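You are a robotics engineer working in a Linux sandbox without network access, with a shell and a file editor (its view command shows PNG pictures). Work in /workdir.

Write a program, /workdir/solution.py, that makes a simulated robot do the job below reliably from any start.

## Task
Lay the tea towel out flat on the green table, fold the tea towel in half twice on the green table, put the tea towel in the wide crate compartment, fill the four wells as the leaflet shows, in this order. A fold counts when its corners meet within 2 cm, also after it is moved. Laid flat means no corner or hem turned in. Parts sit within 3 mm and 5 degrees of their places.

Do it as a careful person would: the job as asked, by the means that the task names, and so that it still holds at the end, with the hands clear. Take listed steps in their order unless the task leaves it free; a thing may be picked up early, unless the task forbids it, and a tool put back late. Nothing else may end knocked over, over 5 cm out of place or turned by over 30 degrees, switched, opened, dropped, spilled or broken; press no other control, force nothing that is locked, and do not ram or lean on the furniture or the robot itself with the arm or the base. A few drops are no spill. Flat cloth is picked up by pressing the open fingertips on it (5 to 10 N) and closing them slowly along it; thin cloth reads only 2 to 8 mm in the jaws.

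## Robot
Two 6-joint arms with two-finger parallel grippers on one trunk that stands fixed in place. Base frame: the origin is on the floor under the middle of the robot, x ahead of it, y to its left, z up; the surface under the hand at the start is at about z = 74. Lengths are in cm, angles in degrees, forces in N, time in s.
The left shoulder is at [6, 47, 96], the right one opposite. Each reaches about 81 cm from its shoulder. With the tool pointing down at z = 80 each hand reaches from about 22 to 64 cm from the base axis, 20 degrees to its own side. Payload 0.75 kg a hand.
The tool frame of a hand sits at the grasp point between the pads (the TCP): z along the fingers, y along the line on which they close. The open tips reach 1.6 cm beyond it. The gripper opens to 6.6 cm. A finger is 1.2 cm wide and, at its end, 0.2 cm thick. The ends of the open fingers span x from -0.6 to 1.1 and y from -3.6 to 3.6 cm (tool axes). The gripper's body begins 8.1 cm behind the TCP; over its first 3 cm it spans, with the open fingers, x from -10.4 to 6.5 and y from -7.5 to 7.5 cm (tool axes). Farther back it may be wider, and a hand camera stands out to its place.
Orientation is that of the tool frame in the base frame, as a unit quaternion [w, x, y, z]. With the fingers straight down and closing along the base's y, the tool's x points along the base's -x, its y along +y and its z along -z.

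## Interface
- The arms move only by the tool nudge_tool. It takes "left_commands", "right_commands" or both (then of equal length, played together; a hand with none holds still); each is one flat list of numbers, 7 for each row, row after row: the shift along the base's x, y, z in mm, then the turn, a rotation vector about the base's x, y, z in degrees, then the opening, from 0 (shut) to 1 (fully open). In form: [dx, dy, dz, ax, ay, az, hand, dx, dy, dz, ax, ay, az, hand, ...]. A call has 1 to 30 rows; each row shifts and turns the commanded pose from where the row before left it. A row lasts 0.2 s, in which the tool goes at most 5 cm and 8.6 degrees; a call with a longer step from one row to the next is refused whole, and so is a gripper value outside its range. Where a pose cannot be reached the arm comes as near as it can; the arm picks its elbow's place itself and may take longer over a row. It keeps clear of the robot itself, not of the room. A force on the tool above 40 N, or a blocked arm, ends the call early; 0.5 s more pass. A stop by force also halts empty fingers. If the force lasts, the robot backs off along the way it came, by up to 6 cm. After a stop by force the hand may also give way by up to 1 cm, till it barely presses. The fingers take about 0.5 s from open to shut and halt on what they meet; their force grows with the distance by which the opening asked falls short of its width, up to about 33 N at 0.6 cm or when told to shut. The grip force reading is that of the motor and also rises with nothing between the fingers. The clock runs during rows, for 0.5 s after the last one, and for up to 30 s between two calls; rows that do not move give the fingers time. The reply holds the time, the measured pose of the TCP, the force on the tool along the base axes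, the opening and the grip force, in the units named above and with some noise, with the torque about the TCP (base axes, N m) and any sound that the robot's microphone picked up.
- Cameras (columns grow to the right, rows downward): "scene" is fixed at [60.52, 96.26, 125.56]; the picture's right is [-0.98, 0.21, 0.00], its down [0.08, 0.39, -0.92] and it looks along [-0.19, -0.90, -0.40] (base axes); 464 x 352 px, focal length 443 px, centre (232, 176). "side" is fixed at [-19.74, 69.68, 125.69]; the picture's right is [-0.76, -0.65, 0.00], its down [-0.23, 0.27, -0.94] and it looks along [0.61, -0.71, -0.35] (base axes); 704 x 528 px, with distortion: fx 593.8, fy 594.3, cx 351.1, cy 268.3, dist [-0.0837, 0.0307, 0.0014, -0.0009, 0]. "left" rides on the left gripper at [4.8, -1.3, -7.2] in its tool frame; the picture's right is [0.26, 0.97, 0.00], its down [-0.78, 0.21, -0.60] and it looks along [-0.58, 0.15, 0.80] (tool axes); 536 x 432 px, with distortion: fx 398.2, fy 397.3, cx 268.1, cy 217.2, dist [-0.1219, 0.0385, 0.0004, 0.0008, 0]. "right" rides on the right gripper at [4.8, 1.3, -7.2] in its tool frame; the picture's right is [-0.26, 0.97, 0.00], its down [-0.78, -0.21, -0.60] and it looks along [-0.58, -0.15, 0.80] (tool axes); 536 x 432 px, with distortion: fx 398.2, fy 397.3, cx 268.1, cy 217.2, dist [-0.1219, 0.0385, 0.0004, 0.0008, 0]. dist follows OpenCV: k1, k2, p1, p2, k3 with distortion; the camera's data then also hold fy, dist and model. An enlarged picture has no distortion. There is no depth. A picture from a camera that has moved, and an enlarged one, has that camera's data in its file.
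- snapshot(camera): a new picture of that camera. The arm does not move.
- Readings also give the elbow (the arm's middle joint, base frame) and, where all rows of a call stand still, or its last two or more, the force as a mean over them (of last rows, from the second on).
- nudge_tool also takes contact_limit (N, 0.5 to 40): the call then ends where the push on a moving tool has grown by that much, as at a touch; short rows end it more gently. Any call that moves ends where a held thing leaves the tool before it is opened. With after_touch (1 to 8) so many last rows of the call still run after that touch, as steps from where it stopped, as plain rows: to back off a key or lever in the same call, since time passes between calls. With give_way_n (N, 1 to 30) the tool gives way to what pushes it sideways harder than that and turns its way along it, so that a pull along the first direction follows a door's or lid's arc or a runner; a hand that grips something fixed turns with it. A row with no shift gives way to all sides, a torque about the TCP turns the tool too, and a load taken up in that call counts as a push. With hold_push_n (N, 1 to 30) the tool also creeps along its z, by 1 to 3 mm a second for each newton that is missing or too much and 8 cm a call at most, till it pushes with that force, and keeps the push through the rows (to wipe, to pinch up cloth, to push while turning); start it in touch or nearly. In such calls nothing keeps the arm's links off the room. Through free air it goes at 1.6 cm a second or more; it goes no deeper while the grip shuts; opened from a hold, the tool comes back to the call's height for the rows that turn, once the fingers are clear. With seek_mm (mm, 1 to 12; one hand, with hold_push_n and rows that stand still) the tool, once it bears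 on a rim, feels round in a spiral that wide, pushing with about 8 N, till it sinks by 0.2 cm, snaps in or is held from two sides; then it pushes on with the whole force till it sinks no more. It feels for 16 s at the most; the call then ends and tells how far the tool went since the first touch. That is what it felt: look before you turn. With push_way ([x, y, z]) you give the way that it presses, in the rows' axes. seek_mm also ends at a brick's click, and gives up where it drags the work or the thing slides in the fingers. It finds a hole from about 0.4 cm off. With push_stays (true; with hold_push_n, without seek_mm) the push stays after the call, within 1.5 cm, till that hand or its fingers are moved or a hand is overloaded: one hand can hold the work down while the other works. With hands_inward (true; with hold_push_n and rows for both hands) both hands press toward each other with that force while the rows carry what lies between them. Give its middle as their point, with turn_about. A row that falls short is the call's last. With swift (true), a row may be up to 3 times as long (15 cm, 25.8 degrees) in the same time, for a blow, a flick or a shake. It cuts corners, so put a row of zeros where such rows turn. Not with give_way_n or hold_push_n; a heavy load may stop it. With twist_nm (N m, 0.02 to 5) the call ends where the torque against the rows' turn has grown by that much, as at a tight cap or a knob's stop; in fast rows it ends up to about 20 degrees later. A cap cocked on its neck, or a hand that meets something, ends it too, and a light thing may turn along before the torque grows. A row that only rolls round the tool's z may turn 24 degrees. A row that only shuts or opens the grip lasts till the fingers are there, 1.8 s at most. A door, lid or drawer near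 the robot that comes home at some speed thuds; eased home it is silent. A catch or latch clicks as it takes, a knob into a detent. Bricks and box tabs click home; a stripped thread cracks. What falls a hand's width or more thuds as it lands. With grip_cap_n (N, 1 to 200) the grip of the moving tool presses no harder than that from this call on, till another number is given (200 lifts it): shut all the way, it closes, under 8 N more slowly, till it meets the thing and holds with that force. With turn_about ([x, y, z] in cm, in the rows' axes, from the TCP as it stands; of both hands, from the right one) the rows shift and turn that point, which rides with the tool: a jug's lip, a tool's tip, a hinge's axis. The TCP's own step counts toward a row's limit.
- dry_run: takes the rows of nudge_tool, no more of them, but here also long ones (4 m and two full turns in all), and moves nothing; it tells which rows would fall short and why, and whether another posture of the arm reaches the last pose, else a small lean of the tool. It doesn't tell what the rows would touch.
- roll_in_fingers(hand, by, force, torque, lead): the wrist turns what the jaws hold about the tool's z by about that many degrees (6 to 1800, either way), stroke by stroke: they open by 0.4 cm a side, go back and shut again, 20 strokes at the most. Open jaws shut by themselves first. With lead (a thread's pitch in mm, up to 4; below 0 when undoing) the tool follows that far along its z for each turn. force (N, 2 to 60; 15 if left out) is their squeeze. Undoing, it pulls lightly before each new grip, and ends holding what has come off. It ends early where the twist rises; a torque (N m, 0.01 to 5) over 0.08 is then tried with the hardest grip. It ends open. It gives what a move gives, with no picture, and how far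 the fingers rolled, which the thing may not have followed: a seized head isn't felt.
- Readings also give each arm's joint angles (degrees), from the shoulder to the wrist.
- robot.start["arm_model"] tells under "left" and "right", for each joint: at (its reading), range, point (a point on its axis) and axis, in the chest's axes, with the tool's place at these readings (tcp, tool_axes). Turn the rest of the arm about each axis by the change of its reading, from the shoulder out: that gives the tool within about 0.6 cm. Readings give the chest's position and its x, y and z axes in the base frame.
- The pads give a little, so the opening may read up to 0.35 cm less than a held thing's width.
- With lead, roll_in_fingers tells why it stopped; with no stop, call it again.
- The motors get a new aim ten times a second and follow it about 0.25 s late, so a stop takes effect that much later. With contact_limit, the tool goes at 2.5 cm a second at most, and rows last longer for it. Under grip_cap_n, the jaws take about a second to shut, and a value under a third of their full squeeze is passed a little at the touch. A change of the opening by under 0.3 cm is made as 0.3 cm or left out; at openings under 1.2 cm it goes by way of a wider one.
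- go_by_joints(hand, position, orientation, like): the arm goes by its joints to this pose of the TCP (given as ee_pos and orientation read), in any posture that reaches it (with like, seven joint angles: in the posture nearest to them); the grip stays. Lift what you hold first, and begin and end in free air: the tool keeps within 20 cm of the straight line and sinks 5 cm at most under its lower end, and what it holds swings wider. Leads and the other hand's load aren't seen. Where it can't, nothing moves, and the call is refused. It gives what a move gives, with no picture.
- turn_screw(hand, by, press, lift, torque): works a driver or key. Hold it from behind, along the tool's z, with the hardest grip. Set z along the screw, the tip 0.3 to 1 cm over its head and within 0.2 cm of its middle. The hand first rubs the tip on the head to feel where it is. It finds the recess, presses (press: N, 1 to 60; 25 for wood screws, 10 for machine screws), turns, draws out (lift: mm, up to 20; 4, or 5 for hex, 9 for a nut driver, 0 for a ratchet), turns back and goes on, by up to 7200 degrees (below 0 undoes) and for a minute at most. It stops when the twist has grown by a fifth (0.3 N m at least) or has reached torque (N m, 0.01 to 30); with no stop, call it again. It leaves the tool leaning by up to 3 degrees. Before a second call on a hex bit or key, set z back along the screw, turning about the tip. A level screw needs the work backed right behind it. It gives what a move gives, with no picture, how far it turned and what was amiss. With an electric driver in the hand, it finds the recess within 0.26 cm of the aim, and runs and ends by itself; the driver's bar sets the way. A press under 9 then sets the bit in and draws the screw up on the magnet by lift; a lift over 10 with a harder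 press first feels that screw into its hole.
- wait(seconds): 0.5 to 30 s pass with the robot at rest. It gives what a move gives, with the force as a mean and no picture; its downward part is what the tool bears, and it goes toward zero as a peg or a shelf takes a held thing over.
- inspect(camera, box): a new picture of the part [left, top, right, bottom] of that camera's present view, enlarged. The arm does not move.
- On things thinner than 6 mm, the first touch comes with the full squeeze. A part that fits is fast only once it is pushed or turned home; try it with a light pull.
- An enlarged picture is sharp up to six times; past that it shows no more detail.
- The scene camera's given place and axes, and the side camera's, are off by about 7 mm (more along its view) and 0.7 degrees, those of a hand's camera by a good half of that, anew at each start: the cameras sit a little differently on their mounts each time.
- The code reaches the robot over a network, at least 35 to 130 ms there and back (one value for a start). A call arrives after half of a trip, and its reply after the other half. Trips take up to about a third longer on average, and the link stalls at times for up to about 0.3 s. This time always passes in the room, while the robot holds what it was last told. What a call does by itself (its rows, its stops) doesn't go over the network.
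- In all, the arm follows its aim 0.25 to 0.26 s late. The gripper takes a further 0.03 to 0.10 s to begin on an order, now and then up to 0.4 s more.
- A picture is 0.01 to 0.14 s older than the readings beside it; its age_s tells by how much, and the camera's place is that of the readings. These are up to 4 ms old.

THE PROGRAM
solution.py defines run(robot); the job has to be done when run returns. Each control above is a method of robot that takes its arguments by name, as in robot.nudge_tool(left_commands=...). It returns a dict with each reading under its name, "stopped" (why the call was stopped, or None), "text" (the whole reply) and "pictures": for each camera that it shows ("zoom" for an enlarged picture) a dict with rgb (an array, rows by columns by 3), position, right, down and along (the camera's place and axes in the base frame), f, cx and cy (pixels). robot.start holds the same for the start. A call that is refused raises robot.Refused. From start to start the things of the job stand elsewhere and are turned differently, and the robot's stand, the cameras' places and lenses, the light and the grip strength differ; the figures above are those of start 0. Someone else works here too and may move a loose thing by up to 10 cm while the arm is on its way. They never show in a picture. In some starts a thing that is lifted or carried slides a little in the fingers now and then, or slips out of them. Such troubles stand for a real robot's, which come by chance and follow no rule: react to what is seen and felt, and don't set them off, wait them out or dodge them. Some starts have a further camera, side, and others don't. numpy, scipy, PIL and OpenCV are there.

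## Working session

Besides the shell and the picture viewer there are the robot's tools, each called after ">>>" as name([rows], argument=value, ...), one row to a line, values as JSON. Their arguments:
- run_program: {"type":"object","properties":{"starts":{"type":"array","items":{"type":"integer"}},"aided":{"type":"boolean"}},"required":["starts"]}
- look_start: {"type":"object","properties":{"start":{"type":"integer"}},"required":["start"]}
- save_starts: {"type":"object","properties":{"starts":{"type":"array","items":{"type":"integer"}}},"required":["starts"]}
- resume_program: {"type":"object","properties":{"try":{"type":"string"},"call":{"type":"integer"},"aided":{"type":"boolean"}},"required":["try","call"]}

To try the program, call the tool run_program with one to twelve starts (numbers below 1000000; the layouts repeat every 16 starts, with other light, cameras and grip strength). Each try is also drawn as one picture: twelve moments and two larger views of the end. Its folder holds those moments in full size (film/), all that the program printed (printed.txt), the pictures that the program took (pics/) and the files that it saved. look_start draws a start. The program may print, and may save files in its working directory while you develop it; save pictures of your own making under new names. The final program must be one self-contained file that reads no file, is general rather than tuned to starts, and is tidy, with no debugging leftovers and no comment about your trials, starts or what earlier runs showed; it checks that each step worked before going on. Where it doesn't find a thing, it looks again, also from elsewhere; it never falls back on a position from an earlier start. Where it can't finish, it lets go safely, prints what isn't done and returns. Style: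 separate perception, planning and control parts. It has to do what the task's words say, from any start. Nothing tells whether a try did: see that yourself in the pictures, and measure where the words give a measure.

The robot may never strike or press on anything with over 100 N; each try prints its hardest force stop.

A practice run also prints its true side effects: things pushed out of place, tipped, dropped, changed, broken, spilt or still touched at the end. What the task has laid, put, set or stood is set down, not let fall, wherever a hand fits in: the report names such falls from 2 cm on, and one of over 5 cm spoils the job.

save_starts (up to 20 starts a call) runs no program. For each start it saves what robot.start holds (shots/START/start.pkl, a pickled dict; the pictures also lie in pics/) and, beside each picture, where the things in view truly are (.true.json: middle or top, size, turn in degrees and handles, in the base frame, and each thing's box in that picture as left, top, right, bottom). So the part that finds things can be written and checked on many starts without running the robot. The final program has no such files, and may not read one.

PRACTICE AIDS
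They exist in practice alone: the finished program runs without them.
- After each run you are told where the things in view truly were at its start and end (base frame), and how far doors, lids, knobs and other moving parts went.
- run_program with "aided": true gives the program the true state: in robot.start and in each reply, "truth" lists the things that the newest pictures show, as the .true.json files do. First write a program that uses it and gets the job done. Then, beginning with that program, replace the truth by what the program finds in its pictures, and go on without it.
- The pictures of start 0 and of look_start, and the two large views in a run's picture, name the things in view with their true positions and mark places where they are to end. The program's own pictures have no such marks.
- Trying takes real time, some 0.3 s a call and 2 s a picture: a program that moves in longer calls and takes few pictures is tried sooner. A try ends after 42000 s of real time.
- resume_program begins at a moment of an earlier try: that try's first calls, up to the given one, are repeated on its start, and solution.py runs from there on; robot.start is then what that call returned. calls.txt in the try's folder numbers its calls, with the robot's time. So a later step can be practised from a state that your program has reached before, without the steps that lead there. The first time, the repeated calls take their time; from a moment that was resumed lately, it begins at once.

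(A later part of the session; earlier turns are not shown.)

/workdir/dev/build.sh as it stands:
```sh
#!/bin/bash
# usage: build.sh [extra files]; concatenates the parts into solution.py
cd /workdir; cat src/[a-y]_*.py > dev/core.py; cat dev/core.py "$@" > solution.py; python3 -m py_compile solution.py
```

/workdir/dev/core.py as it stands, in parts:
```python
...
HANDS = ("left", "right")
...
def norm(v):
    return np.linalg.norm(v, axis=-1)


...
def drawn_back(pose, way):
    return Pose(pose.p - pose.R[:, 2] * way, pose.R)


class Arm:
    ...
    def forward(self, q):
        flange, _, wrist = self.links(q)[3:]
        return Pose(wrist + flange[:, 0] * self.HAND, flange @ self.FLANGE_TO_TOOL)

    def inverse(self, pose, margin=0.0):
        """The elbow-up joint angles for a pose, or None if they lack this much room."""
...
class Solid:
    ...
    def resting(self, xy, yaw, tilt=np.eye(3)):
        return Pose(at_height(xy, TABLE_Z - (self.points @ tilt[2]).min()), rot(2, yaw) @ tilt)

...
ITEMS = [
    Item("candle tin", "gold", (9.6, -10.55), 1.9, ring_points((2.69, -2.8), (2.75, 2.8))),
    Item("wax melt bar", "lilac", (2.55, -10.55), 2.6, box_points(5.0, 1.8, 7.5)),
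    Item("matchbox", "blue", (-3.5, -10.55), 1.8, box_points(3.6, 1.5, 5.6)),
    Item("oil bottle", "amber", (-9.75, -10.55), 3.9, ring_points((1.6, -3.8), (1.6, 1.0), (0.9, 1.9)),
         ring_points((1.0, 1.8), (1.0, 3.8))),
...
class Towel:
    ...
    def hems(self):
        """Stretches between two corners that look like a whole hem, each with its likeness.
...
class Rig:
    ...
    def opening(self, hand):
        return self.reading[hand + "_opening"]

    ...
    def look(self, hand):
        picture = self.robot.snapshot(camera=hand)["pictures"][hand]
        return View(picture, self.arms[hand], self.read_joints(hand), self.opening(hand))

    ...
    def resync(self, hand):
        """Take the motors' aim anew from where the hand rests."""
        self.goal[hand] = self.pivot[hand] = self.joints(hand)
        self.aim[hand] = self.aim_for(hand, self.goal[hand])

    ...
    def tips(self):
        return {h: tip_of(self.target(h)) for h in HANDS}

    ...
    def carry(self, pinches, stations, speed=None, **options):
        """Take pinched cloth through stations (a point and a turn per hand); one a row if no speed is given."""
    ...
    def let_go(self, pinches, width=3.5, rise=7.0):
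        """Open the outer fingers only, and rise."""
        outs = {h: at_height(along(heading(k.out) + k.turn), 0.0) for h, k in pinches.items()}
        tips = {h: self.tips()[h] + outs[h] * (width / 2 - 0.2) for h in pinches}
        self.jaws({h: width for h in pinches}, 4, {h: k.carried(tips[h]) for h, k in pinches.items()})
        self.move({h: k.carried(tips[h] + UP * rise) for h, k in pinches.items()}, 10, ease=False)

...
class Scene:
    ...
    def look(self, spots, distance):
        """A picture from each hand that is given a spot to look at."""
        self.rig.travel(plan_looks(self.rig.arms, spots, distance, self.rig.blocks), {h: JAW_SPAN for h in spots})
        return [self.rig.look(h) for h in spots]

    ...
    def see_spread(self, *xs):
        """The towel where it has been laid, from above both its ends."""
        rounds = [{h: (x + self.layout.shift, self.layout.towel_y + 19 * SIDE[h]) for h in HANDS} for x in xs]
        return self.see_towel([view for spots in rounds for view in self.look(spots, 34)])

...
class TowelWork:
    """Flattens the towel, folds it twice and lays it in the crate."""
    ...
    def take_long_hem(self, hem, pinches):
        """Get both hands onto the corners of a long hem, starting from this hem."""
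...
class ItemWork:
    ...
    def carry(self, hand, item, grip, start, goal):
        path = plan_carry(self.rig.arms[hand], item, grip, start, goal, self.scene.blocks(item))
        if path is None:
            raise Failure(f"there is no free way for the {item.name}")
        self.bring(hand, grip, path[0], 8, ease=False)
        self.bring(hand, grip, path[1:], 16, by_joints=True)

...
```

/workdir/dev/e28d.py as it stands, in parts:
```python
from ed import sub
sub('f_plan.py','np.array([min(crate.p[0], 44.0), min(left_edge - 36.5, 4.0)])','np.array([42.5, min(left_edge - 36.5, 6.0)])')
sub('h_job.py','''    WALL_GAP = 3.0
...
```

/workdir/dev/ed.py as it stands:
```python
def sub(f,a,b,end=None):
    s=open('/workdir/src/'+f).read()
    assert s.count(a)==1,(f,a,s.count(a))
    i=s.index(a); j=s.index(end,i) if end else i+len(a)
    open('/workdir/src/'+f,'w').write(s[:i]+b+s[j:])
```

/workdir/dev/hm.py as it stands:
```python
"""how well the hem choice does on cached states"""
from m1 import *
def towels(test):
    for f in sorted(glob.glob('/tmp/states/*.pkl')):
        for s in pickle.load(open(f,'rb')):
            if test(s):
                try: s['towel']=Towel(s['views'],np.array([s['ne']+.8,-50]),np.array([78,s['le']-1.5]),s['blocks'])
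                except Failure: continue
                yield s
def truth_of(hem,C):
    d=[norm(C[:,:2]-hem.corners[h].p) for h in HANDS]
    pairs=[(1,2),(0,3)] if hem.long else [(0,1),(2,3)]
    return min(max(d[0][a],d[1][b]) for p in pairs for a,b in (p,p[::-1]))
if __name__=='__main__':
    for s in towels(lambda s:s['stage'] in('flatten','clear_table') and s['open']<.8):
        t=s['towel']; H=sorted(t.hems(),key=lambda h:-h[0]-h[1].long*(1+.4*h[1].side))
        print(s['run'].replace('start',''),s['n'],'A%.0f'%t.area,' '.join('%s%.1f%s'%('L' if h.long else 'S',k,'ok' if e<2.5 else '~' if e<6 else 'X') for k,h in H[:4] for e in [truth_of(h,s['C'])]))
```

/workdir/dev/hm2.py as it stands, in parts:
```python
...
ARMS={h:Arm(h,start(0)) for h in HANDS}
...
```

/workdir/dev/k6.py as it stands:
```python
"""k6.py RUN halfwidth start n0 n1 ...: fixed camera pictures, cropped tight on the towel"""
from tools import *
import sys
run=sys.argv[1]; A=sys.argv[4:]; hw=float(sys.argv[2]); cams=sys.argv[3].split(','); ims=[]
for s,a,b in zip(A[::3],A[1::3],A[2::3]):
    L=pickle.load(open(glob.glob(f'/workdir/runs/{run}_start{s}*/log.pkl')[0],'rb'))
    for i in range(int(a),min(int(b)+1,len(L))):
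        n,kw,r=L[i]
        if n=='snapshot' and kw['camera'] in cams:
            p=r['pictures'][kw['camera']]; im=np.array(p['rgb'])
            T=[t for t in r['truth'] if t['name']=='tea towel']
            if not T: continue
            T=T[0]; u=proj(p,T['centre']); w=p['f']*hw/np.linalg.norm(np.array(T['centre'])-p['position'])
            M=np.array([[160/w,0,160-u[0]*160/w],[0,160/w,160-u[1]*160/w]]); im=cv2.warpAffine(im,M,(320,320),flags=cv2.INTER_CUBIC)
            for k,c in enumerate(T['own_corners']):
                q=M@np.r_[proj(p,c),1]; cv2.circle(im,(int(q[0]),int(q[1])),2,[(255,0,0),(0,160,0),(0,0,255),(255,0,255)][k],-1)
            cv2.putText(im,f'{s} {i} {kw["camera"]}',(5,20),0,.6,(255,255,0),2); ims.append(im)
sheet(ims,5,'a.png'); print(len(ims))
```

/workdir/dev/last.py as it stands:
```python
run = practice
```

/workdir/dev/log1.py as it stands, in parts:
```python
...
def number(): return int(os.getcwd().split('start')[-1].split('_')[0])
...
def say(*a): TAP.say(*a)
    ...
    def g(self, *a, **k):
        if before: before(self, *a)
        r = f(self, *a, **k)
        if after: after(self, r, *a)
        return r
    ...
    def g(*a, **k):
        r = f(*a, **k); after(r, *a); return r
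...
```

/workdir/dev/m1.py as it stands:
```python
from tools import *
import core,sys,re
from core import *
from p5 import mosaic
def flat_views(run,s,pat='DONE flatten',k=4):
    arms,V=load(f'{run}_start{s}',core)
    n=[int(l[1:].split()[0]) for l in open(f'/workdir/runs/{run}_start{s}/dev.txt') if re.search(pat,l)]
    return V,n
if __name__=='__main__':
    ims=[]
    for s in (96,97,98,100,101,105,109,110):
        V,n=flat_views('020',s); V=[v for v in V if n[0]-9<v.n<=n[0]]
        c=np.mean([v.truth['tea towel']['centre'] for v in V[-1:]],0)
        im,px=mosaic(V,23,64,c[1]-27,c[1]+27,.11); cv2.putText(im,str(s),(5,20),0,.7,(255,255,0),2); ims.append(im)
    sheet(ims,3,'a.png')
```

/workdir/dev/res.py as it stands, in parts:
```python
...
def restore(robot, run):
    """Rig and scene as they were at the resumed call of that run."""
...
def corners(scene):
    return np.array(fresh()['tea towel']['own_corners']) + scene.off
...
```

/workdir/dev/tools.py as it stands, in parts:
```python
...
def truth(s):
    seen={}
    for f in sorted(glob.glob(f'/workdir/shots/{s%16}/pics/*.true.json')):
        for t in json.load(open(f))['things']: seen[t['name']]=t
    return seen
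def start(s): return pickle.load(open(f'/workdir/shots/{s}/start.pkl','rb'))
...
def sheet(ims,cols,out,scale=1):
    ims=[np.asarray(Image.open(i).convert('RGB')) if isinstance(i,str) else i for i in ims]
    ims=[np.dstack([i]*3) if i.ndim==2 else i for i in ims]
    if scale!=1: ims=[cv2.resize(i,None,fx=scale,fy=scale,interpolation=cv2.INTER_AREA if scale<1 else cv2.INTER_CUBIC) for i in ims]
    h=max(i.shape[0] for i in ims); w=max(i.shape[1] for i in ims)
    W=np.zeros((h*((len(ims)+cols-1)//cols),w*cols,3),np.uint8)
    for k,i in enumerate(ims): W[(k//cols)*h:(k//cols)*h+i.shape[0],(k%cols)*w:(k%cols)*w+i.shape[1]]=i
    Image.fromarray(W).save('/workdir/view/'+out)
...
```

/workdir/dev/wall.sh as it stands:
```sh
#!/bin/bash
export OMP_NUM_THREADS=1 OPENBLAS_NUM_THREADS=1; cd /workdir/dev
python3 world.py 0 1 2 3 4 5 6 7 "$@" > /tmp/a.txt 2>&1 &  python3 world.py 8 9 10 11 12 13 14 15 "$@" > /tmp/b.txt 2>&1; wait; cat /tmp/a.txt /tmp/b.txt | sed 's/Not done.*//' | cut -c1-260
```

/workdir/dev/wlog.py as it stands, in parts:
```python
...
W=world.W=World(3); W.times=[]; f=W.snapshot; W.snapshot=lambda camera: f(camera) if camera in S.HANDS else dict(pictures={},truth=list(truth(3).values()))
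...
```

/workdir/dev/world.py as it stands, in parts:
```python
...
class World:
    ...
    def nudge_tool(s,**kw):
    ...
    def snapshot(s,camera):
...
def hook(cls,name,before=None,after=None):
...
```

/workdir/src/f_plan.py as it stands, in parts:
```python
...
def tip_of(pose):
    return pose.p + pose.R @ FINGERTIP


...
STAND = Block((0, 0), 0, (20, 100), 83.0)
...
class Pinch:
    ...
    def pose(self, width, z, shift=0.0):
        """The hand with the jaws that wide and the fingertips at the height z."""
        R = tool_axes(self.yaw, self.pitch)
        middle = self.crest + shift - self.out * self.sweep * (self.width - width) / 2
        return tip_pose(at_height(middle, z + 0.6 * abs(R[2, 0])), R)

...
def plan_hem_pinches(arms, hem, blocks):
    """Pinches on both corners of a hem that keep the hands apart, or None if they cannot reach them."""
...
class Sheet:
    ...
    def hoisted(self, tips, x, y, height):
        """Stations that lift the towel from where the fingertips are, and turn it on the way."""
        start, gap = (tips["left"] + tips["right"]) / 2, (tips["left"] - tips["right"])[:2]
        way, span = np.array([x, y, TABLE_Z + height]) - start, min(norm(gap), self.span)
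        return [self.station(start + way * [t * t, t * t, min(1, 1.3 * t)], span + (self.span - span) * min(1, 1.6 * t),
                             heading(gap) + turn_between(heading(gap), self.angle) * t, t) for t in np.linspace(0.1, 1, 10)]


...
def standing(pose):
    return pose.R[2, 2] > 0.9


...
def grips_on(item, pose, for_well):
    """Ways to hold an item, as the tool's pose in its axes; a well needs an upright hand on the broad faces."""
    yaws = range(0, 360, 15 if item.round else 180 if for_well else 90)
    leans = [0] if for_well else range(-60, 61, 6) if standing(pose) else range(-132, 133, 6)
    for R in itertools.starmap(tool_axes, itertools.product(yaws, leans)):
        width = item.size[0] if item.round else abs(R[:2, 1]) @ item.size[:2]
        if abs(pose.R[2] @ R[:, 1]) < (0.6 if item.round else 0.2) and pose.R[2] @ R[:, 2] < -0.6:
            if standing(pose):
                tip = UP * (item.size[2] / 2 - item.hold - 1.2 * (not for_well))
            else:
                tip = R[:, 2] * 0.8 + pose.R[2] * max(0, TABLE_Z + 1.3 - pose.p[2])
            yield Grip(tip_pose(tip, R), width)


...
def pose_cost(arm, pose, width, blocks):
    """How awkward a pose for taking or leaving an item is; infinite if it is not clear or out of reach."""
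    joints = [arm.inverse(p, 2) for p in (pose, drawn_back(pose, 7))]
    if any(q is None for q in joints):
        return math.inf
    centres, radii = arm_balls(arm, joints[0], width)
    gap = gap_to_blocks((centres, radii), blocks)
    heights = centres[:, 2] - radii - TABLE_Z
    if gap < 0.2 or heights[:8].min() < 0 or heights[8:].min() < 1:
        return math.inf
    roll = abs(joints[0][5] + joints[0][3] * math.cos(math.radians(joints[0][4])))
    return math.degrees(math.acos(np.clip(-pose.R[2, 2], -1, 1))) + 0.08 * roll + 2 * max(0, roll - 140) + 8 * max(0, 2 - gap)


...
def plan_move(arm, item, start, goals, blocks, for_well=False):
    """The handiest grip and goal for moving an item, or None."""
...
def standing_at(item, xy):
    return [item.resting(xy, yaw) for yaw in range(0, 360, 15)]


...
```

```bash
cd /workdir/dev; cat > e28e.py <<'EOF'
from ed import sub
sub('f_plan.py','range(-60, 61, 6) if standing(pose)','range(-54, 55, 6) if standing(pose)')
sub('f_plan.py','pose.R[2] @ R[:, 2] < -0.6:','pose.R[2] @ R[:, 2] < -0.58:')
sub('f_plan.py','item.hold - 1.2 * (not for_well))','item.hold - 1.2 * (not for_well and R[2, 2] < -0.62))')
sub('f_plan.py','joints = [arm.inverse(p, 2) for p in (pose, drawn_back(pose, 7))]','joints = [arm.inverse(p, 0) for p in (pose, drawn_back(pose, 7))]')
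sub('f_plan.py','''    return math.degrees(math.acos(np.clip(-pose.R[2, 2], -1, 1))) + 0.08 * roll + 2 * max(0, roll - 140) + 8 * max(0, 2 - gap)
''','''    lean, room = math.degrees(math.acos(np.clip(-pose.R[2, 2], -1, 1))), min(map(arm.room, joints))
    return lean + 0.08 * roll + 2 * max(0, roll - 140) + 8 * max(0, 2 - gap) + 15 * max(0, 2 - room)
''')
EOF
python3 e28e.py; ./build.sh; cat > far.py <<'EOF'
from hm2 import *
A=ARMS
for xy in ((71.6,18.2),(73.8,15.6),(74.4,16.4),(73.2,11.8),(71.5,9.3),(64.4,6.4),(66,0)):
    it=ITEMS[0]; pose=it.resting(xy,20)
    out=[(h,g) for g in ([32,0],[30,-4],[36,0],[44,16]) for h in HANDS if plan_move(A[h],it,pose,standing_at(it,np.array(g)),[STAND])]
    print(xy,'%.1f'%norm(np.array(xy)-A['left'].shoulder[:2]),out)
EOF
python3 far.py | cut -c1-200
```

```text
(71.6, 18.2) 71.6 [('left', [32, 0]), ('left', [30, -4]), ('left', [36, 0]), ('left', [44, 16])]
(73.8, 15.6) 74.7 [('left', [32, 0]), ('left', [30, -4]), ('left', [36, 0]), ('left', [44, 16])]
(74.4, 16.4) 74.9 [('left', [32, 0]), ('left', [30, -4]), ('left', [36, 0]), ('left', [44, 16])]
(73.2, 11.8) 75.9 []
(71.5, 9.3) 75.6 [('left', [32, 0]), ('left', [30, -4]), ('left', [36, 0]), ('left', [44, 16])]
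(64.4, 6.4) 71.1 [('left', [32, 0]), ('left', [30, -4]), ('left', [36, 0]), ('left', [44, 16])]
(66, 0) 76.2 []
```

```bash
cd /workdir/runs; grep -E "^\[(2[3-9][0-9]) " 027_start161/dev.txt | grep -E "seen|hem|is open|FAIL|STAGE" | cut -c1-230 | head -12; sed -n 255,268p 027_start161/calls.txt | cut -c1-120; cd ../dev; python3 k6.py 027 7 lr 161 2>&1 | tail -1; cat k7.py | head -20
```

```text
[231 333s 1787r] is open 1.0 top 74.8 [[56.2, -25.6, 74.1], [28.5, -21.8, 74.3], [26.2, 20.7, 74.8], [57.7, 19.7, 74.1]]
[231 333s 1787r] hem long -1 [array([57.75, 19.18]), array([ 56.08, -25.62])] 45.0 pull [-1.18  3.  ]
[264 378s 2068r] seen [[28.3, -25.7], [59.4, -25.9], [59.8, 20.1], [28.4, 20.1]] L [45.94 45.8 ] W [31.18 31.44] rag 2.5 area 1438
[266 378s 2071r] is open 0.99 top 74.7 [[59.4, -25.4, 74.1], [31.4, -22.4, 74.3], [28.3, 20.0, 74.7], [59.7, 20.2, 74.1]]
[266 378s 2071r] hem long 1 [array([28.67, 19.99]), array([ 28.28, -21.94])] 42.0 pull [0. 0.]
[291 436s 2466r] FAILURE a pinch missed the towel ['main', 'run', 'flatten', 'take_long_hem', 'pinch']
255 368.1 s snapshot
256 368.3 s snapshot
257 372.0 s nudge_tool
258 372.1 s snapshot
259 372.2 s snapshot
260 374.5 s nudge_tool
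261 374.6 s snapshot
262 374.8 s snapshot
263 378.0 s nudge_tool
264 378.2 s snapshot
265 378.7 s snapshot
266 378.8 s snapshot
267 383.3 s nudge_tool
268 383.4 s snapshot
ValueError: max() iterable argument is empty
"""k7.py RUN tag halfwidth corner starts: last fixed-camera and hand pictures before a tag, zoomed on a corner"""
from tools import *
import sys,re
run,tag,hw,ck=sys.argv[1],sys.argv[2],float(sys.argv[3]),int(sys.argv[4]); ims=[]
for s in sys.argv[5:]:
    d=glob.glob(f'/workdir/runs/{run}_start{s}*')[0]
    L=pickle.load(open(d+'/log.pkl','rb'))
    n=[int(re.match(r'\[(\d+)',l).group(1)) for l in open(d+'/dev.txt') if tag in l][-1]
    C=[t for t in L[n][2]['truth'] if t['name']=='tea towel'][0]['own_corners'] if 'truth' in L[n][2] else None
    got=[]
    for cams in (('scene',),('side',),('left','right')):
        best=None
        for i in range(n,n-8,-1):
            nm,kw,r=L[i]
            if nm=='snapshot' and kw['camera'] in cams:
                p=r['pictures'][kw['camera']]; u=proj(p,C[ck])
                e=np.linalg.norm(u-[p['cx'],p['cy']])
                if best is None or e<best[0]: best=(e,i,p,u)
        if best is None: ims.append(np.zeros((260,260,3),np.uint8)); continue
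        e,i,p,u=best; w=p['f']*hw/np.linalg.norm(np.array(C[ck])-p['position'])
```

```bash
cd /workdir/dev; cat > v28.py <<'EOF'


def variant(n):
    def late(limit):
        def check(*a):
            if TAP.t > limit: raise KeyboardInterrupt
        return check
    hook(TowelWork, 'choose_hem', late(620))
    hook(ItemWork, 'fill_well', late(760))
    TowelWork.PACKET_HOLD = [(0.5, 20.0), (2.0, 20.0), (3.5, 20.0)][n % 3]
def zoom_on(cam, p, hw=7):
    pic = TAP.start0[cam]; d = np.asarray(p) - pic['position']; z = d @ pic['along']
    u, v, w = pic['cx'] + pic['f'] * (d @ pic['right']) / z, pic['cy'] + pic['f'] * (d @ pic['down']) / z, pic['f'] * hw / z
    with contextlib.suppress(Exception): TAP.inspect(camera=cam, box=[int(u - w), int(v - w), int(u + w), int(v + w)])
def show(tag, k=1):
    tw(tag); C = TAP.truth['tea towel']['own_corners']
    for cam in TAP.start0: zoom_on(cam, C[k])
def experiment(robot):
    rig, scene = restore(robot, '027'); work = TowelWork(rig, scene); layout = scene.layout
    TAP.start0 = {c: TAP.snapshot(camera=c)['pictures'][c] for c in ['scene'] + ['side'] * ('side' in robot.start['pictures'])}
    towel = scene.see_spread(56, 33)
    hem = max(((l, h) for l, h in towel.hems() if h.long and h.side < 0), key=lambda o: o[0])[1]
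    pinches = plan_hem_pinches(rig.arms, hem, rig.blocks); sheet = work.take_long_hem(hem, pinches)
    at = lambda x, z: sheet.at(x, layout.towel_y, z)
    rig.carry(pinches, sheet.hoisted(rig.tips(), 44, layout.towel_y, 38), 16, calm=True); robot.wait(seconds=1); show('hanging')
    def shake(rows):
        flat = [float(x) for r in rows for x in (r[0] * 10, 0, r[1] * 10, 0, 0, 0, 0)]
        rig.reading = robot.nudge_tool(left_commands=flat, right_commands=flat, swift=True)
        for h in HANDS: rig.resync(h)
        robot.wait(seconds=1.5)
    shake([(0, -7), (0, 10), (0, -10), (0, 10), (0, -10), (0, 7), (0, 0)]); show('shaken z')
    shake([(6, 0), (-12, 0), (12, 0), (-12, 0), (12, 0), (-6, 0), (0, 0)]); show('shaken x')
    rig.carry(pinches, [at(48, 30), at(48, 24), at(36, 24), at(50, 24), at(44, 36)], 14); robot.wait(seconds=1); show('brushed')
    side = 1; more = 5.5 - np.mean([k.insets[1] for k in pinches.values()])
    at = lambda beyond, height: sheet.at(43.3 + layout.shift + side * beyond, layout.towel_y, height)
    rig.carry(pinches, [at(10.2, 30.7 + more), at(21.2, 28.5 + more)], 16, calm=True)
    rig.carry(pinches, [at(b, z + more) for b, z in work.CAST]); rig.carry(pinches, [at(-9.8 - more, 2.0)], 12)
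    rig.let_go(pinches); show('flipped')
    towel = scene.see_spread(56, 33); C = corners(scene); scene.look({'right': C[1][:2]}, 18)
def main(robot):
    global TAP
    TAP = robot
    if robot.start['t'] > 1: return experiment(robot)
    variant(number()); job(robot)
EOF
./build.sh; ./wall.sh | awk '{print substr($0,1,150)}'
```

```text
== start 0
Traceback (most recent call last):
  File "/workdir/dev/world.py", line 142, in <module>
    try: S.run(W)
         ~~~~~^^^
  File "/workdir/solution.py", line 2271, in run
    step()
    ~~~~^^
  File "/workdir/dev/world.py", line 104, in g
    r=f(self,*a,**k)
  File "/workdir/solution.py", line 2097, in pack
    self.lay_in_crate(length)
    ~~~~~~~~~~~~~~~~~^^^^^^^^
  File "/workdir/dev/world.py", line 104, in g
    r=f(self,*a,**k)
  File "/workdir/solution.py", line 2079, in lay_in_crate
    taken = self.take_overhang(length, *self.PACKET_HOLD)
  File "/workdir/dev/world.py", line 105, in g
    if after: after(self,r,*a)
              ~~~~~^^^^^^^^^^^
TypeError: overhang() takes 3 positional arguments but 5 were given

  t 378 cpu 17 calls 171 pics 51 [26, 74, 155, 179, 229] {}
  crate [-0.4  0.1] wells [85.63, 92.49, 96.33, 89.79]
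== start 1
  limit pack left [ 54.16  46.68  26.49 -10.47 127.43 -27.05]
  limit pack left [ 54.19  46.8   26.16 -10.54 127.75 -27.57]
Traceback (most recent call last):
  File "/workdir/dev/world.py", line 142, in <module>
    try: S.run(W)
         ~~~~~^^^
  File "/workdir/solution.py", line 2271, in run
    step()
    ~~~~^^
  File "/workdir/dev/world.py", line 104, in g
    r=f(self,*a,**k)
  File "/workdir/solution.py", line 2097, in pack
    self.lay_in_crate(length)
    ~~~~~~~~~~~~~~~~~^^^^^^^^
  File "/workdir/dev/world.py", line 104, in g
    r=f(self,*a,**k)
  File "/workdir/solution.py", line 2079, in lay_in_crate
    taken = self.take_overhang(length, *self.PACKET_HOLD)
  File "/workdir/dev/world.py", line 105, in g
    if after: after(self,r,*a)
              ~~~~~^^^^^^^^^^^
TypeError: overhang() takes 3 positional arguments but 5 were given

  t 398 cpu 16 calls 181 pics 52 [26, 95, 174, 198, 247] {}
  crate [-0.4  0.1] wells [96.25, 95.43, 93.56, 89.62]
== start 2
Traceback (most recent call last):
  File "/workdir/dev/world.py", line 142, in <module>
    try: S.run(W)
         ~~~~~^^^
  File "/workdir/solution.py", line 2271, in run
    step()
    ~~~~^^
  File "/workdir/dev/world.py", line 104, in g
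    r=f(self,*a,**k)
  File "/workdir/solution.py", line 2097, in pack
    self.lay_in_crate(length)
    ~~~~~~~~~~~~~~~~~^^^^^^^^
  File "/workdir/dev/world.py", line 104, in g
    r=f(self,*a,**k)
  File "/workdir/solution.py", line 2079, in lay_in_crate
    taken = self.take_overhang(length, *self.PACKET_HOLD)
  File "/workdir/dev/world.py", line 105, in g
    if after: after(self,r,*a)
              ~~~~~^^^^^^^^^^^
TypeError: overhang() takes 3 positional arguments but 5 were given

  t 390 cpu 15 calls 176 pics 50 [25, 96, 170, 194, 244] {}
  crate [-0.4 -0.1] wells [94.99, 85.53, 92.85, 93.2]
== start 3
Traceback (most recent call last):
  File "/workdir/dev/world.py", line 142, in <module>
    try: S.run(W)
         ~~~~~^^^
  File "/workdir/solution.py", line 2271, in run
    step()
    ~~~~^^
  File "/workdir/dev/world.py", line 104, in g
    r=f(self,*a,**k)
  File "/workdir/solution.py", line 2097, in pack
    self.lay_in_crate(length)
    ~~~~~~~~~~~~~~~~~^^^^^^^^
  File "/workdir/dev/world.py", line 104, in g
    r=f(self,*a,**k)
  File "/workdir/solution.py", line 2079, in lay_in_crate
    taken = self.take_overhang(length, *self.PACKET_HOLD)
  File "/workdir/dev/world.py", line 105, in g
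    if after: after(self,r,*a)
              ~~~~~^^^^^^^^^^^
TypeError: overhang() takes 3 positional arguments but 5 were given

  t 381 cpu 15 calls 174 pics 50 [26, 95, 161, 185, 235] {}
  crate [-0.4 -0.1] wells [84.56, 96.02, 91.33, 94.14]
== start 4
Traceback (most recent call last):
  File "/workdir/dev/world.py", line 142, in <module>
    try: S.run(W)
         ~~~~~^^^
  File "/workdir/solution.py", line 2271, in run
    step()
    ~~~~^^
  File "/workdir/dev/world.py", line 104, in g
    r=f(self,*a,**k)
  File "/workdir/solution.py", line 2097, in pack
    self.lay_in_crate(length)
    ~~~~~~~~~~~~~~~~~^^^^^^^^
  File "/workdir/dev/world.py", line 104, in g
    r=f(self,*a,**k)
  File "/workdir/solution.py", line 2079, in lay_in_crate
    taken = self.take_overhang(length, *self.PACKET_HOLD)
  File "/workdir/dev/world.py", line 105, in g
    if after: after(self,r,*a)
              ~~~~~^^^^^^^^^^^
TypeError: overhang() takes 3 positional arguments but 5 were given

  t 381 cpu 13 calls 177 pics 50 [26, 92, 157, 181, 231] {}
  crate [-0.4  0.1] wells [91.63, 87.83, 96.25, 90.57]
== start 5
Traceback (most recent call last):
  File "/workdir/dev/world.py", line 142, in <module>
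    try: S.run(W)
         ~~~~~^^^
  File "/workdir/solution.py", line 2271, in run
    step()
    ~~~~^^
  File "/workdir/dev/world.py", line 104, in g
    r=f(self,*a,**k)
  File "/workdir/solution.py", line 2097, in pack
    self.lay_in_crate(length)
    ~~~~~~~~~~~~~~~~~^^^^^^^^
  File "/workdir/dev/world.py", line 104, in g
    r=f(self,*a,**k)
  File "/workdir/solution.py", line 2079, in lay_in_crate
    taken = self.take_overhang(length, *self.PACKET_HOLD)
  File "/workdir/dev/world.py", line 105, in g
    if after: after(self,r,*a)
              ~~~~~^^^^^^^^^^^
TypeError: overhang() takes 3 positional arguments but 5 were given

  t 375 cpu 14 calls 168 pics 51 [25, 77, 155, 179, 229] {}
  crate [-0.5 -0. ] wells [93.34, 94.24, 88.73, 89.8]
== start 6
Traceback (most recent call last):
  File "/workdir/dev/world.py", line 142, in <module>
    try: S.run(W)
         ~~~~~^^^
  File "/workdir/solution.py", line 2271, in run
    step()
    ~~~~^^
  File "/workdir/dev/world.py", line 104, in g
    r=f(self,*a,**k)
  File "/workdir/solution.py", line 2097, in pack
    self.lay_in_crate(length)
    ~~~~~~~~~~~~~~~~~^^^^^^^^
  File "/workdir/dev/world.py", line 104, in g
    r=f(self,*a,**k)
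  File "/workdir/solution.py", line 2079, in lay_in_crate
    taken = self.take_overhang(length, *self.PACKET_HOLD)
  File "/workdir/dev/world.py", line 105, in g
    if after: after(self,r,*a)
              ~~~~~^^^^^^^^^^^
TypeError: overhang() takes 3 positional arguments but 5 were given

  t 384 cpu 13 calls 174 pics 51 [27, 83, 161, 185, 235] {}
  crate [-0.4  0.1] wells [85.48, 92.46, 95.92, 89.49]
== start 7
Traceback (most recent call last):
  File "/workdir/dev/world.py", line 142, in <module>
    try: S.run(W)
         ~~~~~^^^
  File "/workdir/solution.py", line 2271, in run
    step()
    ~~~~^^
  File "/workdir/dev/world.py", line 104, in g
    r=f(self,*a,**k)
  File "/workdir/solution.py", line 2097, in pack
    self.lay_in_crate(length)
    ~~~~~~~~~~~~~~~~~^^^^^^^^
  File "/workdir/dev/world.py", line 104, in g
    r=f(self,*a,**k)
  File "/workdir/solution.py", line 2079, in lay_in_crate
    taken = self.take_overhang(length, *self.PACKET_HOLD)
  File "/workdir/dev/world.py", line 105, in g
    if after: after(self,r,*a)
              ~~~~~^^^^^^^^^^^
TypeError: overhang() takes 3 positional arguments but 5 were given

  t 393 cpu 14 calls 181 pics 52 [26, 91, 170, 193, 243] {}
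  crate [-0.4 -0. ] wells [85.67, 95.65, 93.86, 89.86]
== start 8
Traceback (most recent call last):
  File "/workdir/dev/world.py", line 142, in <module>
    try: S.run(W)
         ~~~~~^^^
  File "/workdir/solution.py", line 2271, in run
    step()
    ~~~~^^
  File "/workdir/dev/world.py", line 104, in g
    r=f(self,*a,**k)
  File "/workdir/solution.py", line 2097, in pack
    self.lay_in_crate(length)
    ~~~~~~~~~~~~~~~~~^^^^^^^^
  File "/workdir/dev/world.py", line 104, in g
    r=f(self,*a,**k)
  File "/workdir/solution.py", line 2079, in lay_in_crate
    taken = self.take_overhang(length, *self.PACKET_HOLD)
  File "/workdir/dev/world.py", line 105, in g
    if after: after(self,r,*a)
              ~~~~~^^^^^^^^^^^
TypeError: overhang() takes 3 positional arguments but 5 were given

  t 382 cpu 18 calls 172 pics 51 [26, 82, 158, 181, 230] {}
  crate [-0.4  0.1] wells [91.27, 95.1, 98.5, 87.67]
== start 9
Traceback (most recent call last):
  File "/workdir/dev/world.py", line 142, in <module>
    try: S.run(W)
         ~~~~~^^^
  File "/workdir/solution.py", line 2271, in run
    step()
    ~~~~^^
  File "/workdir/dev/world.py", line 104, in g
    r=f(self,*a,**k)
  File "/workdir/solution.py", line 2097, in pack
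    self.lay_in_crate(length)
    ~~~~~~~~~~~~~~~~~^^^^^^^^
  File "/workdir/dev/world.py", line 104, in g
    r=f(self,*a,**k)
  File "/workdir/solution.py", line 2079, in lay_in_crate
    taken = self.take_overhang(length, *self.PACKET_HOLD)
  File "/workdir/dev/world.py", line 105, in g
    if after: after(self,r,*a)
              ~~~~~^^^^^^^^^^^
TypeError: overhang() takes 3 positional arguments but 5 were given

  t 399 cpu 15 calls 183 pics 52 [26, 97, 176, 199, 249] {}
  crate [-0.4  0.1] wells [87.31, 95.52, 88.55, 95.41]
== start 10
Traceback (most recent call last):
  File "/workdir/dev/world.py", line 142, in <module>
    try: S.run(W)
         ~~~~~^^^
  File "/workdir/solution.py", line 2271, in run
    step()
    ~~~~^^
  File "/workdir/dev/world.py", line 104, in g
    r=f(self,*a,**k)
  File "/workdir/solution.py", line 2097, in pack
    self.lay_in_crate(length)
    ~~~~~~~~~~~~~~~~~^^^^^^^^
  File "/workdir/dev/world.py", line 104, in g
    r=f(self,*a,**k)
  File "/workdir/solution.py", line 2079, in lay_in_crate
    taken = self.take_overhang(length, *self.PACKET_HOLD)
  File "/workdir/dev/world.py", line 105, in g
    if after: after(self,r,*a)
              ~~~~~^^^^^^^^^^^
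TypeError: overhang() takes 3 positional arguments but 5 were given

  t 384 cpu 18 calls 171 pics 51 [26, 80, 161, 184, 234] {}
  crate [-0.4  0. ] wells [95.03, 87.04, 92.84, 101.18]
== start 11
  Failure t=77 the oil bottle is not where it was ['run', 'clear_table', 'shift', 'transfer', 'pick']
Traceback (most recent call last):
  File "/workdir/dev/world.py", line 142, in <module>
    try: S.run(W)
         ~~~~~^^^
  File "/workdir/solution.py", line 2271, in run
    step()
    ~~~~^^
  File "/workdir/dev/world.py", line 104, in g
    r=f(self,*a,**k)
  File "/workdir/solution.py", line 2097, in pack
    self.lay_in_crate(length)
    ~~~~~~~~~~~~~~~~~^^^^^^^^
  File "/workdir/dev/world.py", line 104, in g
    r=f(self,*a,**k)
  File "/workdir/solution.py", line 2079, in lay_in_crate
    taken = self.take_overhang(length, *self.PACKET_HOLD)
  File "/workdir/dev/world.py", line 105, in g
    if after: after(self,r,*a)
              ~~~~~^^^^^^^^^^^
TypeError: overhang() takes 3 positional arguments but 5 were given

  t 410 cpu 17 calls 185 pics 55 [26, 104, 187, 210, 260] {}
  crate [-0.4  0.1] wells [91.51, 95.41, 88.45, 90.52]
== start 12
Traceback (most recent call last):
  File "/workdir/dev/world.py", line 142, in <module>
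    try: S.run(W)
         ~~~~~^^^
  File "/workdir/solution.py", line 2271, in run
    step()
    ~~~~^^
  File "/workdir/dev/world.py", line 104, in g
    r=f(self,*a,**k)
  File "/workdir/solution.py", line 2097, in pack
    self.lay_in_crate(length)
    ~~~~~~~~~~~~~~~~~^^^^^^^^
  File "/workdir/dev/world.py", line 104, in g
    r=f(self,*a,**k)
  File "/workdir/solution.py", line 2079, in lay_in_crate
    taken = self.take_overhang(length, *self.PACKET_HOLD)
  File "/workdir/dev/world.py", line 105, in g
    if after: after(self,r,*a)
              ~~~~~^^^^^^^^^^^
TypeError: overhang() takes 3 positional arguments but 5 were given

  t 394 cpu 14 calls 184 pics 52 [26, 92, 171, 195, 245] {}
  crate [-0.4  0.1] wells [87.33, 92.4, 96.3, 90.45]
== start 13
  Failure t=97 the right hand cannot slide the towel ['run', 'flatten', 'pull_nearer', 'plan_towel_slide', 'plan_skid']
  Failure t=97 the left hand cannot slide the towel ['run', 'flatten', 'pull_nearer', 'plan_towel_slide', 'plan_skid']
Traceback (most recent call last):
  File "/workdir/dev/world.py", line 142, in <module>
    try: S.run(W)
         ~~~~~^^^
  File "/workdir/solution.py", line 2271, in run
    step()
    ~~~~^^
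  File "/workdir/dev/world.py", line 104, in g
    r=f(self,*a,**k)
  File "/workdir/solution.py", line 2097, in pack
    self.lay_in_crate(length)
    ~~~~~~~~~~~~~~~~~^^^^^^^^
  File "/workdir/dev/world.py", line 104, in g
    r=f(self,*a,**k)
  File "/workdir/solution.py", line 2079, in lay_in_crate
    taken = self.take_overhang(length, *self.PACKET_HOLD)
  File "/workdir/dev/world.py", line 105, in g
    if after: after(self,r,*a)
              ~~~~~^^^^^^^^^^^
TypeError: overhang() takes 3 positional arguments but 5 were given

  t 402 cpu 13 calls 185 pics 52 [26, 92, 175, 199, 248] {}
  crate [-0.4  0.1] wells [95.75, 87.2, 92.99, 96.9]
== start 14
  limit pack left [ 54.16  46.68  26.49 -10.47 127.43 -27.05]
  limit pack left [ 54.19  46.8   26.16 -10.54 127.75 -27.57]
Traceback (most recent call last):
  File "/workdir/dev/world.py", line 142, in <module>
    try: S.run(W)
         ~~~~~^^^
  File "/workdir/solution.py", line 2271, in run
    step()
    ~~~~^^
  File "/workdir/dev/world.py", line 104, in g
    r=f(self,*a,**k)
  File "/workdir/solution.py", line 2097, in pack
    self.lay_in_crate(length)
    ~~~~~~~~~~~~~~~~~^^^^^^^^
  File "/workdir/dev/world.py", line 104, in g
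    r=f(self,*a,**k)
  File "/workdir/solution.py", line 2079, in lay_in_crate
    taken = self.take_overhang(length, *self.PACKET_HOLD)
  File "/workdir/dev/world.py", line 105, in g
    if after: after(self,r,*a)
              ~~~~~^^^^^^^^^^^
TypeError: overhang() takes 3 positional arguments but 5 were given

  t 404 cpu 14 calls 182 pics 52 [26, 94, 178, 202, 251] {}
  crate [-0.4  0.1] wells [94.74, 91.26, 97.16, 101.78]
== start 15
Traceback (most recent call last):
  File "/workdir/dev/world.py", line 142, in <module>
    try: S.run(W)
         ~~~~~^^^
  File "/workdir/solution.py", line 2271, in run
    step()
    ~~~~^^
  File "/workdir/dev/world.py", line 104, in g
    r=f(self,*a,**k)
  File "/workdir/solution.py", line 2097, in pack
    self.lay_in_crate(length)
    ~~~~~~~~~~~~~~~~~^^^^^^^^
  File "/workdir/dev/world.py", line 104, in g
    r=f(self,*a,**k)
  File "/workdir/solution.py", line 2079, in lay_in_crate
    taken = self.take_overhang(length, *self.PACKET_HOLD)
  File "/workdir/dev/world.py", line 105, in g
    if after: after(self,r,*a)
              ~~~~~^^^^^^^^^^^
TypeError: overhang() takes 3 positional arguments but 5 were given

  t 364 cpu 12 calls 163 pics 49 [26, 78, 141, 164, 214] {}
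  crate [-0.4  0.1] wells [93.15, 86.1, 90.61, 99.7]
```

```bash
cd /workdir/dev; sed -i 's/def overhang(\([a-z]*\),\([a-z]*\),\([a-zA-Z]*\))/def overhang(\1,\2,\3,*more)/' world.py; grep -n "def overhang" world.py; sed -n 96,135p world.py | cut -c1-220
```

```text
125:def overhang(self,r,length,*more):
        im=np.clip(im+s.rng.normal(0,1.5,im.shape),0,255).astype(np.uint8); s.ims.append(im)
        return dict(pictures={camera:dict(s.start['pictures'][camera],rgb=im,position=cam.p,right=cam.R[:,0],down=cam.R[:,1],along=cam.R[:,2])})
W=None
def hook(cls,name,before=None,after=None):
    f=getattr(cls,name)
    def g(self,*a,**k):
        t=W.t
        if before: before(self,*a)
        r=f(self,*a,**k)
        if after: after(self,r,*a)
        return r
    setattr(cls,name,g)
S.calibrate_by_features=lambda arms,m:1.; S.Matches=lambda v:None
def stage(n): return lambda self,*a:(setattr(W,'stage',n if isinstance(n,str) else n(*a)),W.times.append((W.stage,round(W.t))))
def lie(xy,a,L,Wd): W.cloth=[np.array(xy)+W.rng.normal(0,.5,2),a+W.rng.normal(0,2),rect(L,Wd)]
def skid(self,r,hand,poses,*a):
    p,q=S.tip_of(poses[0])[:2],S.tip_of(poses[-1])[:2]; d=S.wrap(S.heading(poses[-1].R[:,1])-S.heading(poses[0].R[:,1]))
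    if a[0]==1.5:
        it=min(W.items,key=lambda k:S.norm(W.items[k].p[:2]-p)); W.items[it]=Pose(W.items[it].p+S.at_height(q-p,0.),W.items[it].R); print('  dragged',it.name); return
    W.cloth[0]=q+S.rot(2,d)[:2,:2]@(W.cloth[0]-p); W.cloth[1]+=d
hook(S.Rig,'skid',after=skid)
T_=S.TowelWork
hook(S.ItemWork,'clear_table',stage('clear')); hook(T_,'flatten',stage('flatten')); hook(T_,'fold_lengthwise',stage('fold1')); hook(S.Towel,'fold_mismatch',after=lambda self,r,*a:r>.6 and print('  mismatch',r)); hook(T_,
hook(T_,'trail',after=lambda self,r,*a:lie(self.scene.layout.hanging+[0,13],0,26,29))
def let_go(self,r,pinches,*a):
    L=W.lay; tips=[S.tip_of(W.tool(h))[:2] for h in pinches]
    lie(np.mean(tips,0)-[7.5,0],0,45.2,15.7)
hook(T_,'lay_in_crate',after=lambda *a:setattr(W,'cloth',[S.in_crate(W.crate,S.COMPARTMENT),90,rect(22.6,15.9)]))
hook(T_,'lay_out',after=lambda self,r,*a:lie([42+W.lay.shift,W.lay.towel_y],0,45.2,31.2)); hook(S.Rig,'let_go',after=let_go); hook(S.Scene,'survey',after=lambda self,r,*a:setattr(W,'lay',self.layout))
def overhang(self,r,length,*more):
    if W.stage=='pack': return
    W.end=r.end+r.way*(np.clip(8-r.end[1],0,15)+2); W.cloth=[W.end+r.way*15,S.heading(r.way)-90,rect(30,15.9)]; W.way=r.way
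hook(T_,'take_overhang',after=overhang)
hook(S.Scene,'see_packet',before=lambda self,spot:lie(W.end+W.way*11.3,S.heading(W.way)-90,22.6,15.9) if W.stage=='fold2' else None)
def fail(self,*a): Exception.__init__(self,*a); 'lost or caught' in a[0] or print('  Failure t=%.0f'%W.t,*a,[f.name for f in traceback.extract_stack()[-7:-1] if f.name!='g'])
S.Failure.__init__=fail
if 'towel' in sys.argv:
    S.ItemWork.fill_well=lambda *a:None
    hook(T_,'take_long_hem',before=lambda self,hem,P:print('  pinch',[(h[0],k.spot.round(),round(k.yaw),k.pitch,round(k.goal)) for h,k in P.items()]))
    hook(T_,'pull_nearer',before=lambda self,t,p:print('  pull',p))
```

```bash
cd /workdir/dev; ./wall.sh > /tmp/w.txt; grep -vE "^== start|^  crate|^  t " /tmp/w.txt | cut -c1-150 | sort | uniq -c | sort -rn | head -20; grep -E "^  crate" /tmp/w.txt | cut -c1-60 | head -16
```

```text
      2   limit pack left [ 54.19  46.8   26.16 -10.54 127.75 -27.57]
      2   limit pack left [ 54.16  46.68  26.49 -10.47 127.43 -27.05]
      1   Failure t=97 the right hand cannot slide the towel ['run', 'flatten', 'pull_nearer', 'plan_towel_slide', 'plan_skid']
      1   Failure t=97 the left hand cannot slide the towel ['run', 'flatten', 'pull_nearer', 'plan_towel_slide', 'plan_skid']
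      1   Failure t=77 the oil bottle is not where it was ['run', 'clear_table', 'shift', 'transfer', 'pick']
  crate [-0.4  0.1] wells [0.05, 0.04, 0.07, 0.06]
  crate [-0.4  0.1] wells [0.05, 0.04, 0.04, 0.06]
  crate [-0.4 -0.1] wells [0.03, 0.03, 0.05, 0.05]
  crate [-0.4 -0.1] wells [0.09, 0.04, 0.05, 0.06]
  crate [-0.4  0.1] wells [0.03, 0.04, 0.07, 0.05]
  crate [-0.5 -0. ] wells [0.03, 0.03, 0.04, 0.05]
  crate [-0.4  0.1] wells [0.09, 0.02, 0.03, 0.07]
  crate [-0.4 -0. ] wells [0.05, 0.05, 0.08, 0.09]
  crate [-0.4  0.1] wells [0.05, 0.04, 0.05, 0.03]
  crate [-0.4  0.1] wells [0.03, 0.05, 0.07, 0.07]
  crate [-0.4  0. ] wells [0.06, 0.05, 0.05, 0.05]
  crate [-0.4  0.1] wells [0.04, 0.02, 0.08, 0.04]
  crate [-0.4  0.1] wells [0.05, 0.05, 0.05, 0.03]
  crate [-0.4  0.1] wells [0.03, 0.07, 0.06, 0.08]
  crate [-0.4  0.1] wells [0.04, 0.29, 0.14, 0.06]
  crate [-0.4  0.1] wells [0.04, 0.03, 0.03, 0.08]
```

```bash
cd /workdir/dev; python3 -c "
from hm2 import *
p=ARMS['left'].forward(np.array([54.16,46.68,26.49,-10.47,127.43,-27.05])); print(tip_of(p),p.R[:,2],p.R[:,1])"
```

```text
[ 35.98  10.96 101.08] [-0.09  0.37 -0.92] [ 0.97  0.24 -0.  ]
```

```bash
cd /workdir/dev; python3 - <<'EOF'
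s=open('v28.py').read()
s=s.replace("def zoom_on(","hook(Rig, 'jaws', lambda g, W, *a: (say('REGRIP', g.opening('left')), g.look('left')) if W.get('left') == 2.5 else 0)\ndef zoom_on(")
open('v28.py','w').write(s)
EOF
./build.sh dev/devkit.py dev/log1.py dev/res.py dev/v28.py dev/last.py; rm -rf src028; cp -r ../src src028; head -30 wlog.py | cut -c1-160; (timeout 500 python3 wlog.py 2>&1 | tail -5 | cut -c1-200)
```

```text
import os,sys; from world import *
import world
os.makedirs('/tmp/start99',exist_ok=True); os.chdir('/tmp/start99')
W=world.W=World(3); W.times=[]; f=W.snapshot; W.snapshot=lambda camera: f(camera) if camera in S.HANDS else dict(pictures={},truth=list(truth(3).values()))
S.Failure.__init__=S.fail; S.run(W); print(W.t); os.system('tail -5 dev.txt | cut -c1-200; wc -l dev.txt')
[446 597s 18r] seated? True
[446 597s 18r] final oil bottle [48.1, 42.6, 77.8] yaw -111.0 tilt 0 
[446 597s 18r] DONE fill_well oil bottle
196 dev.txt
600.3999999999996
```

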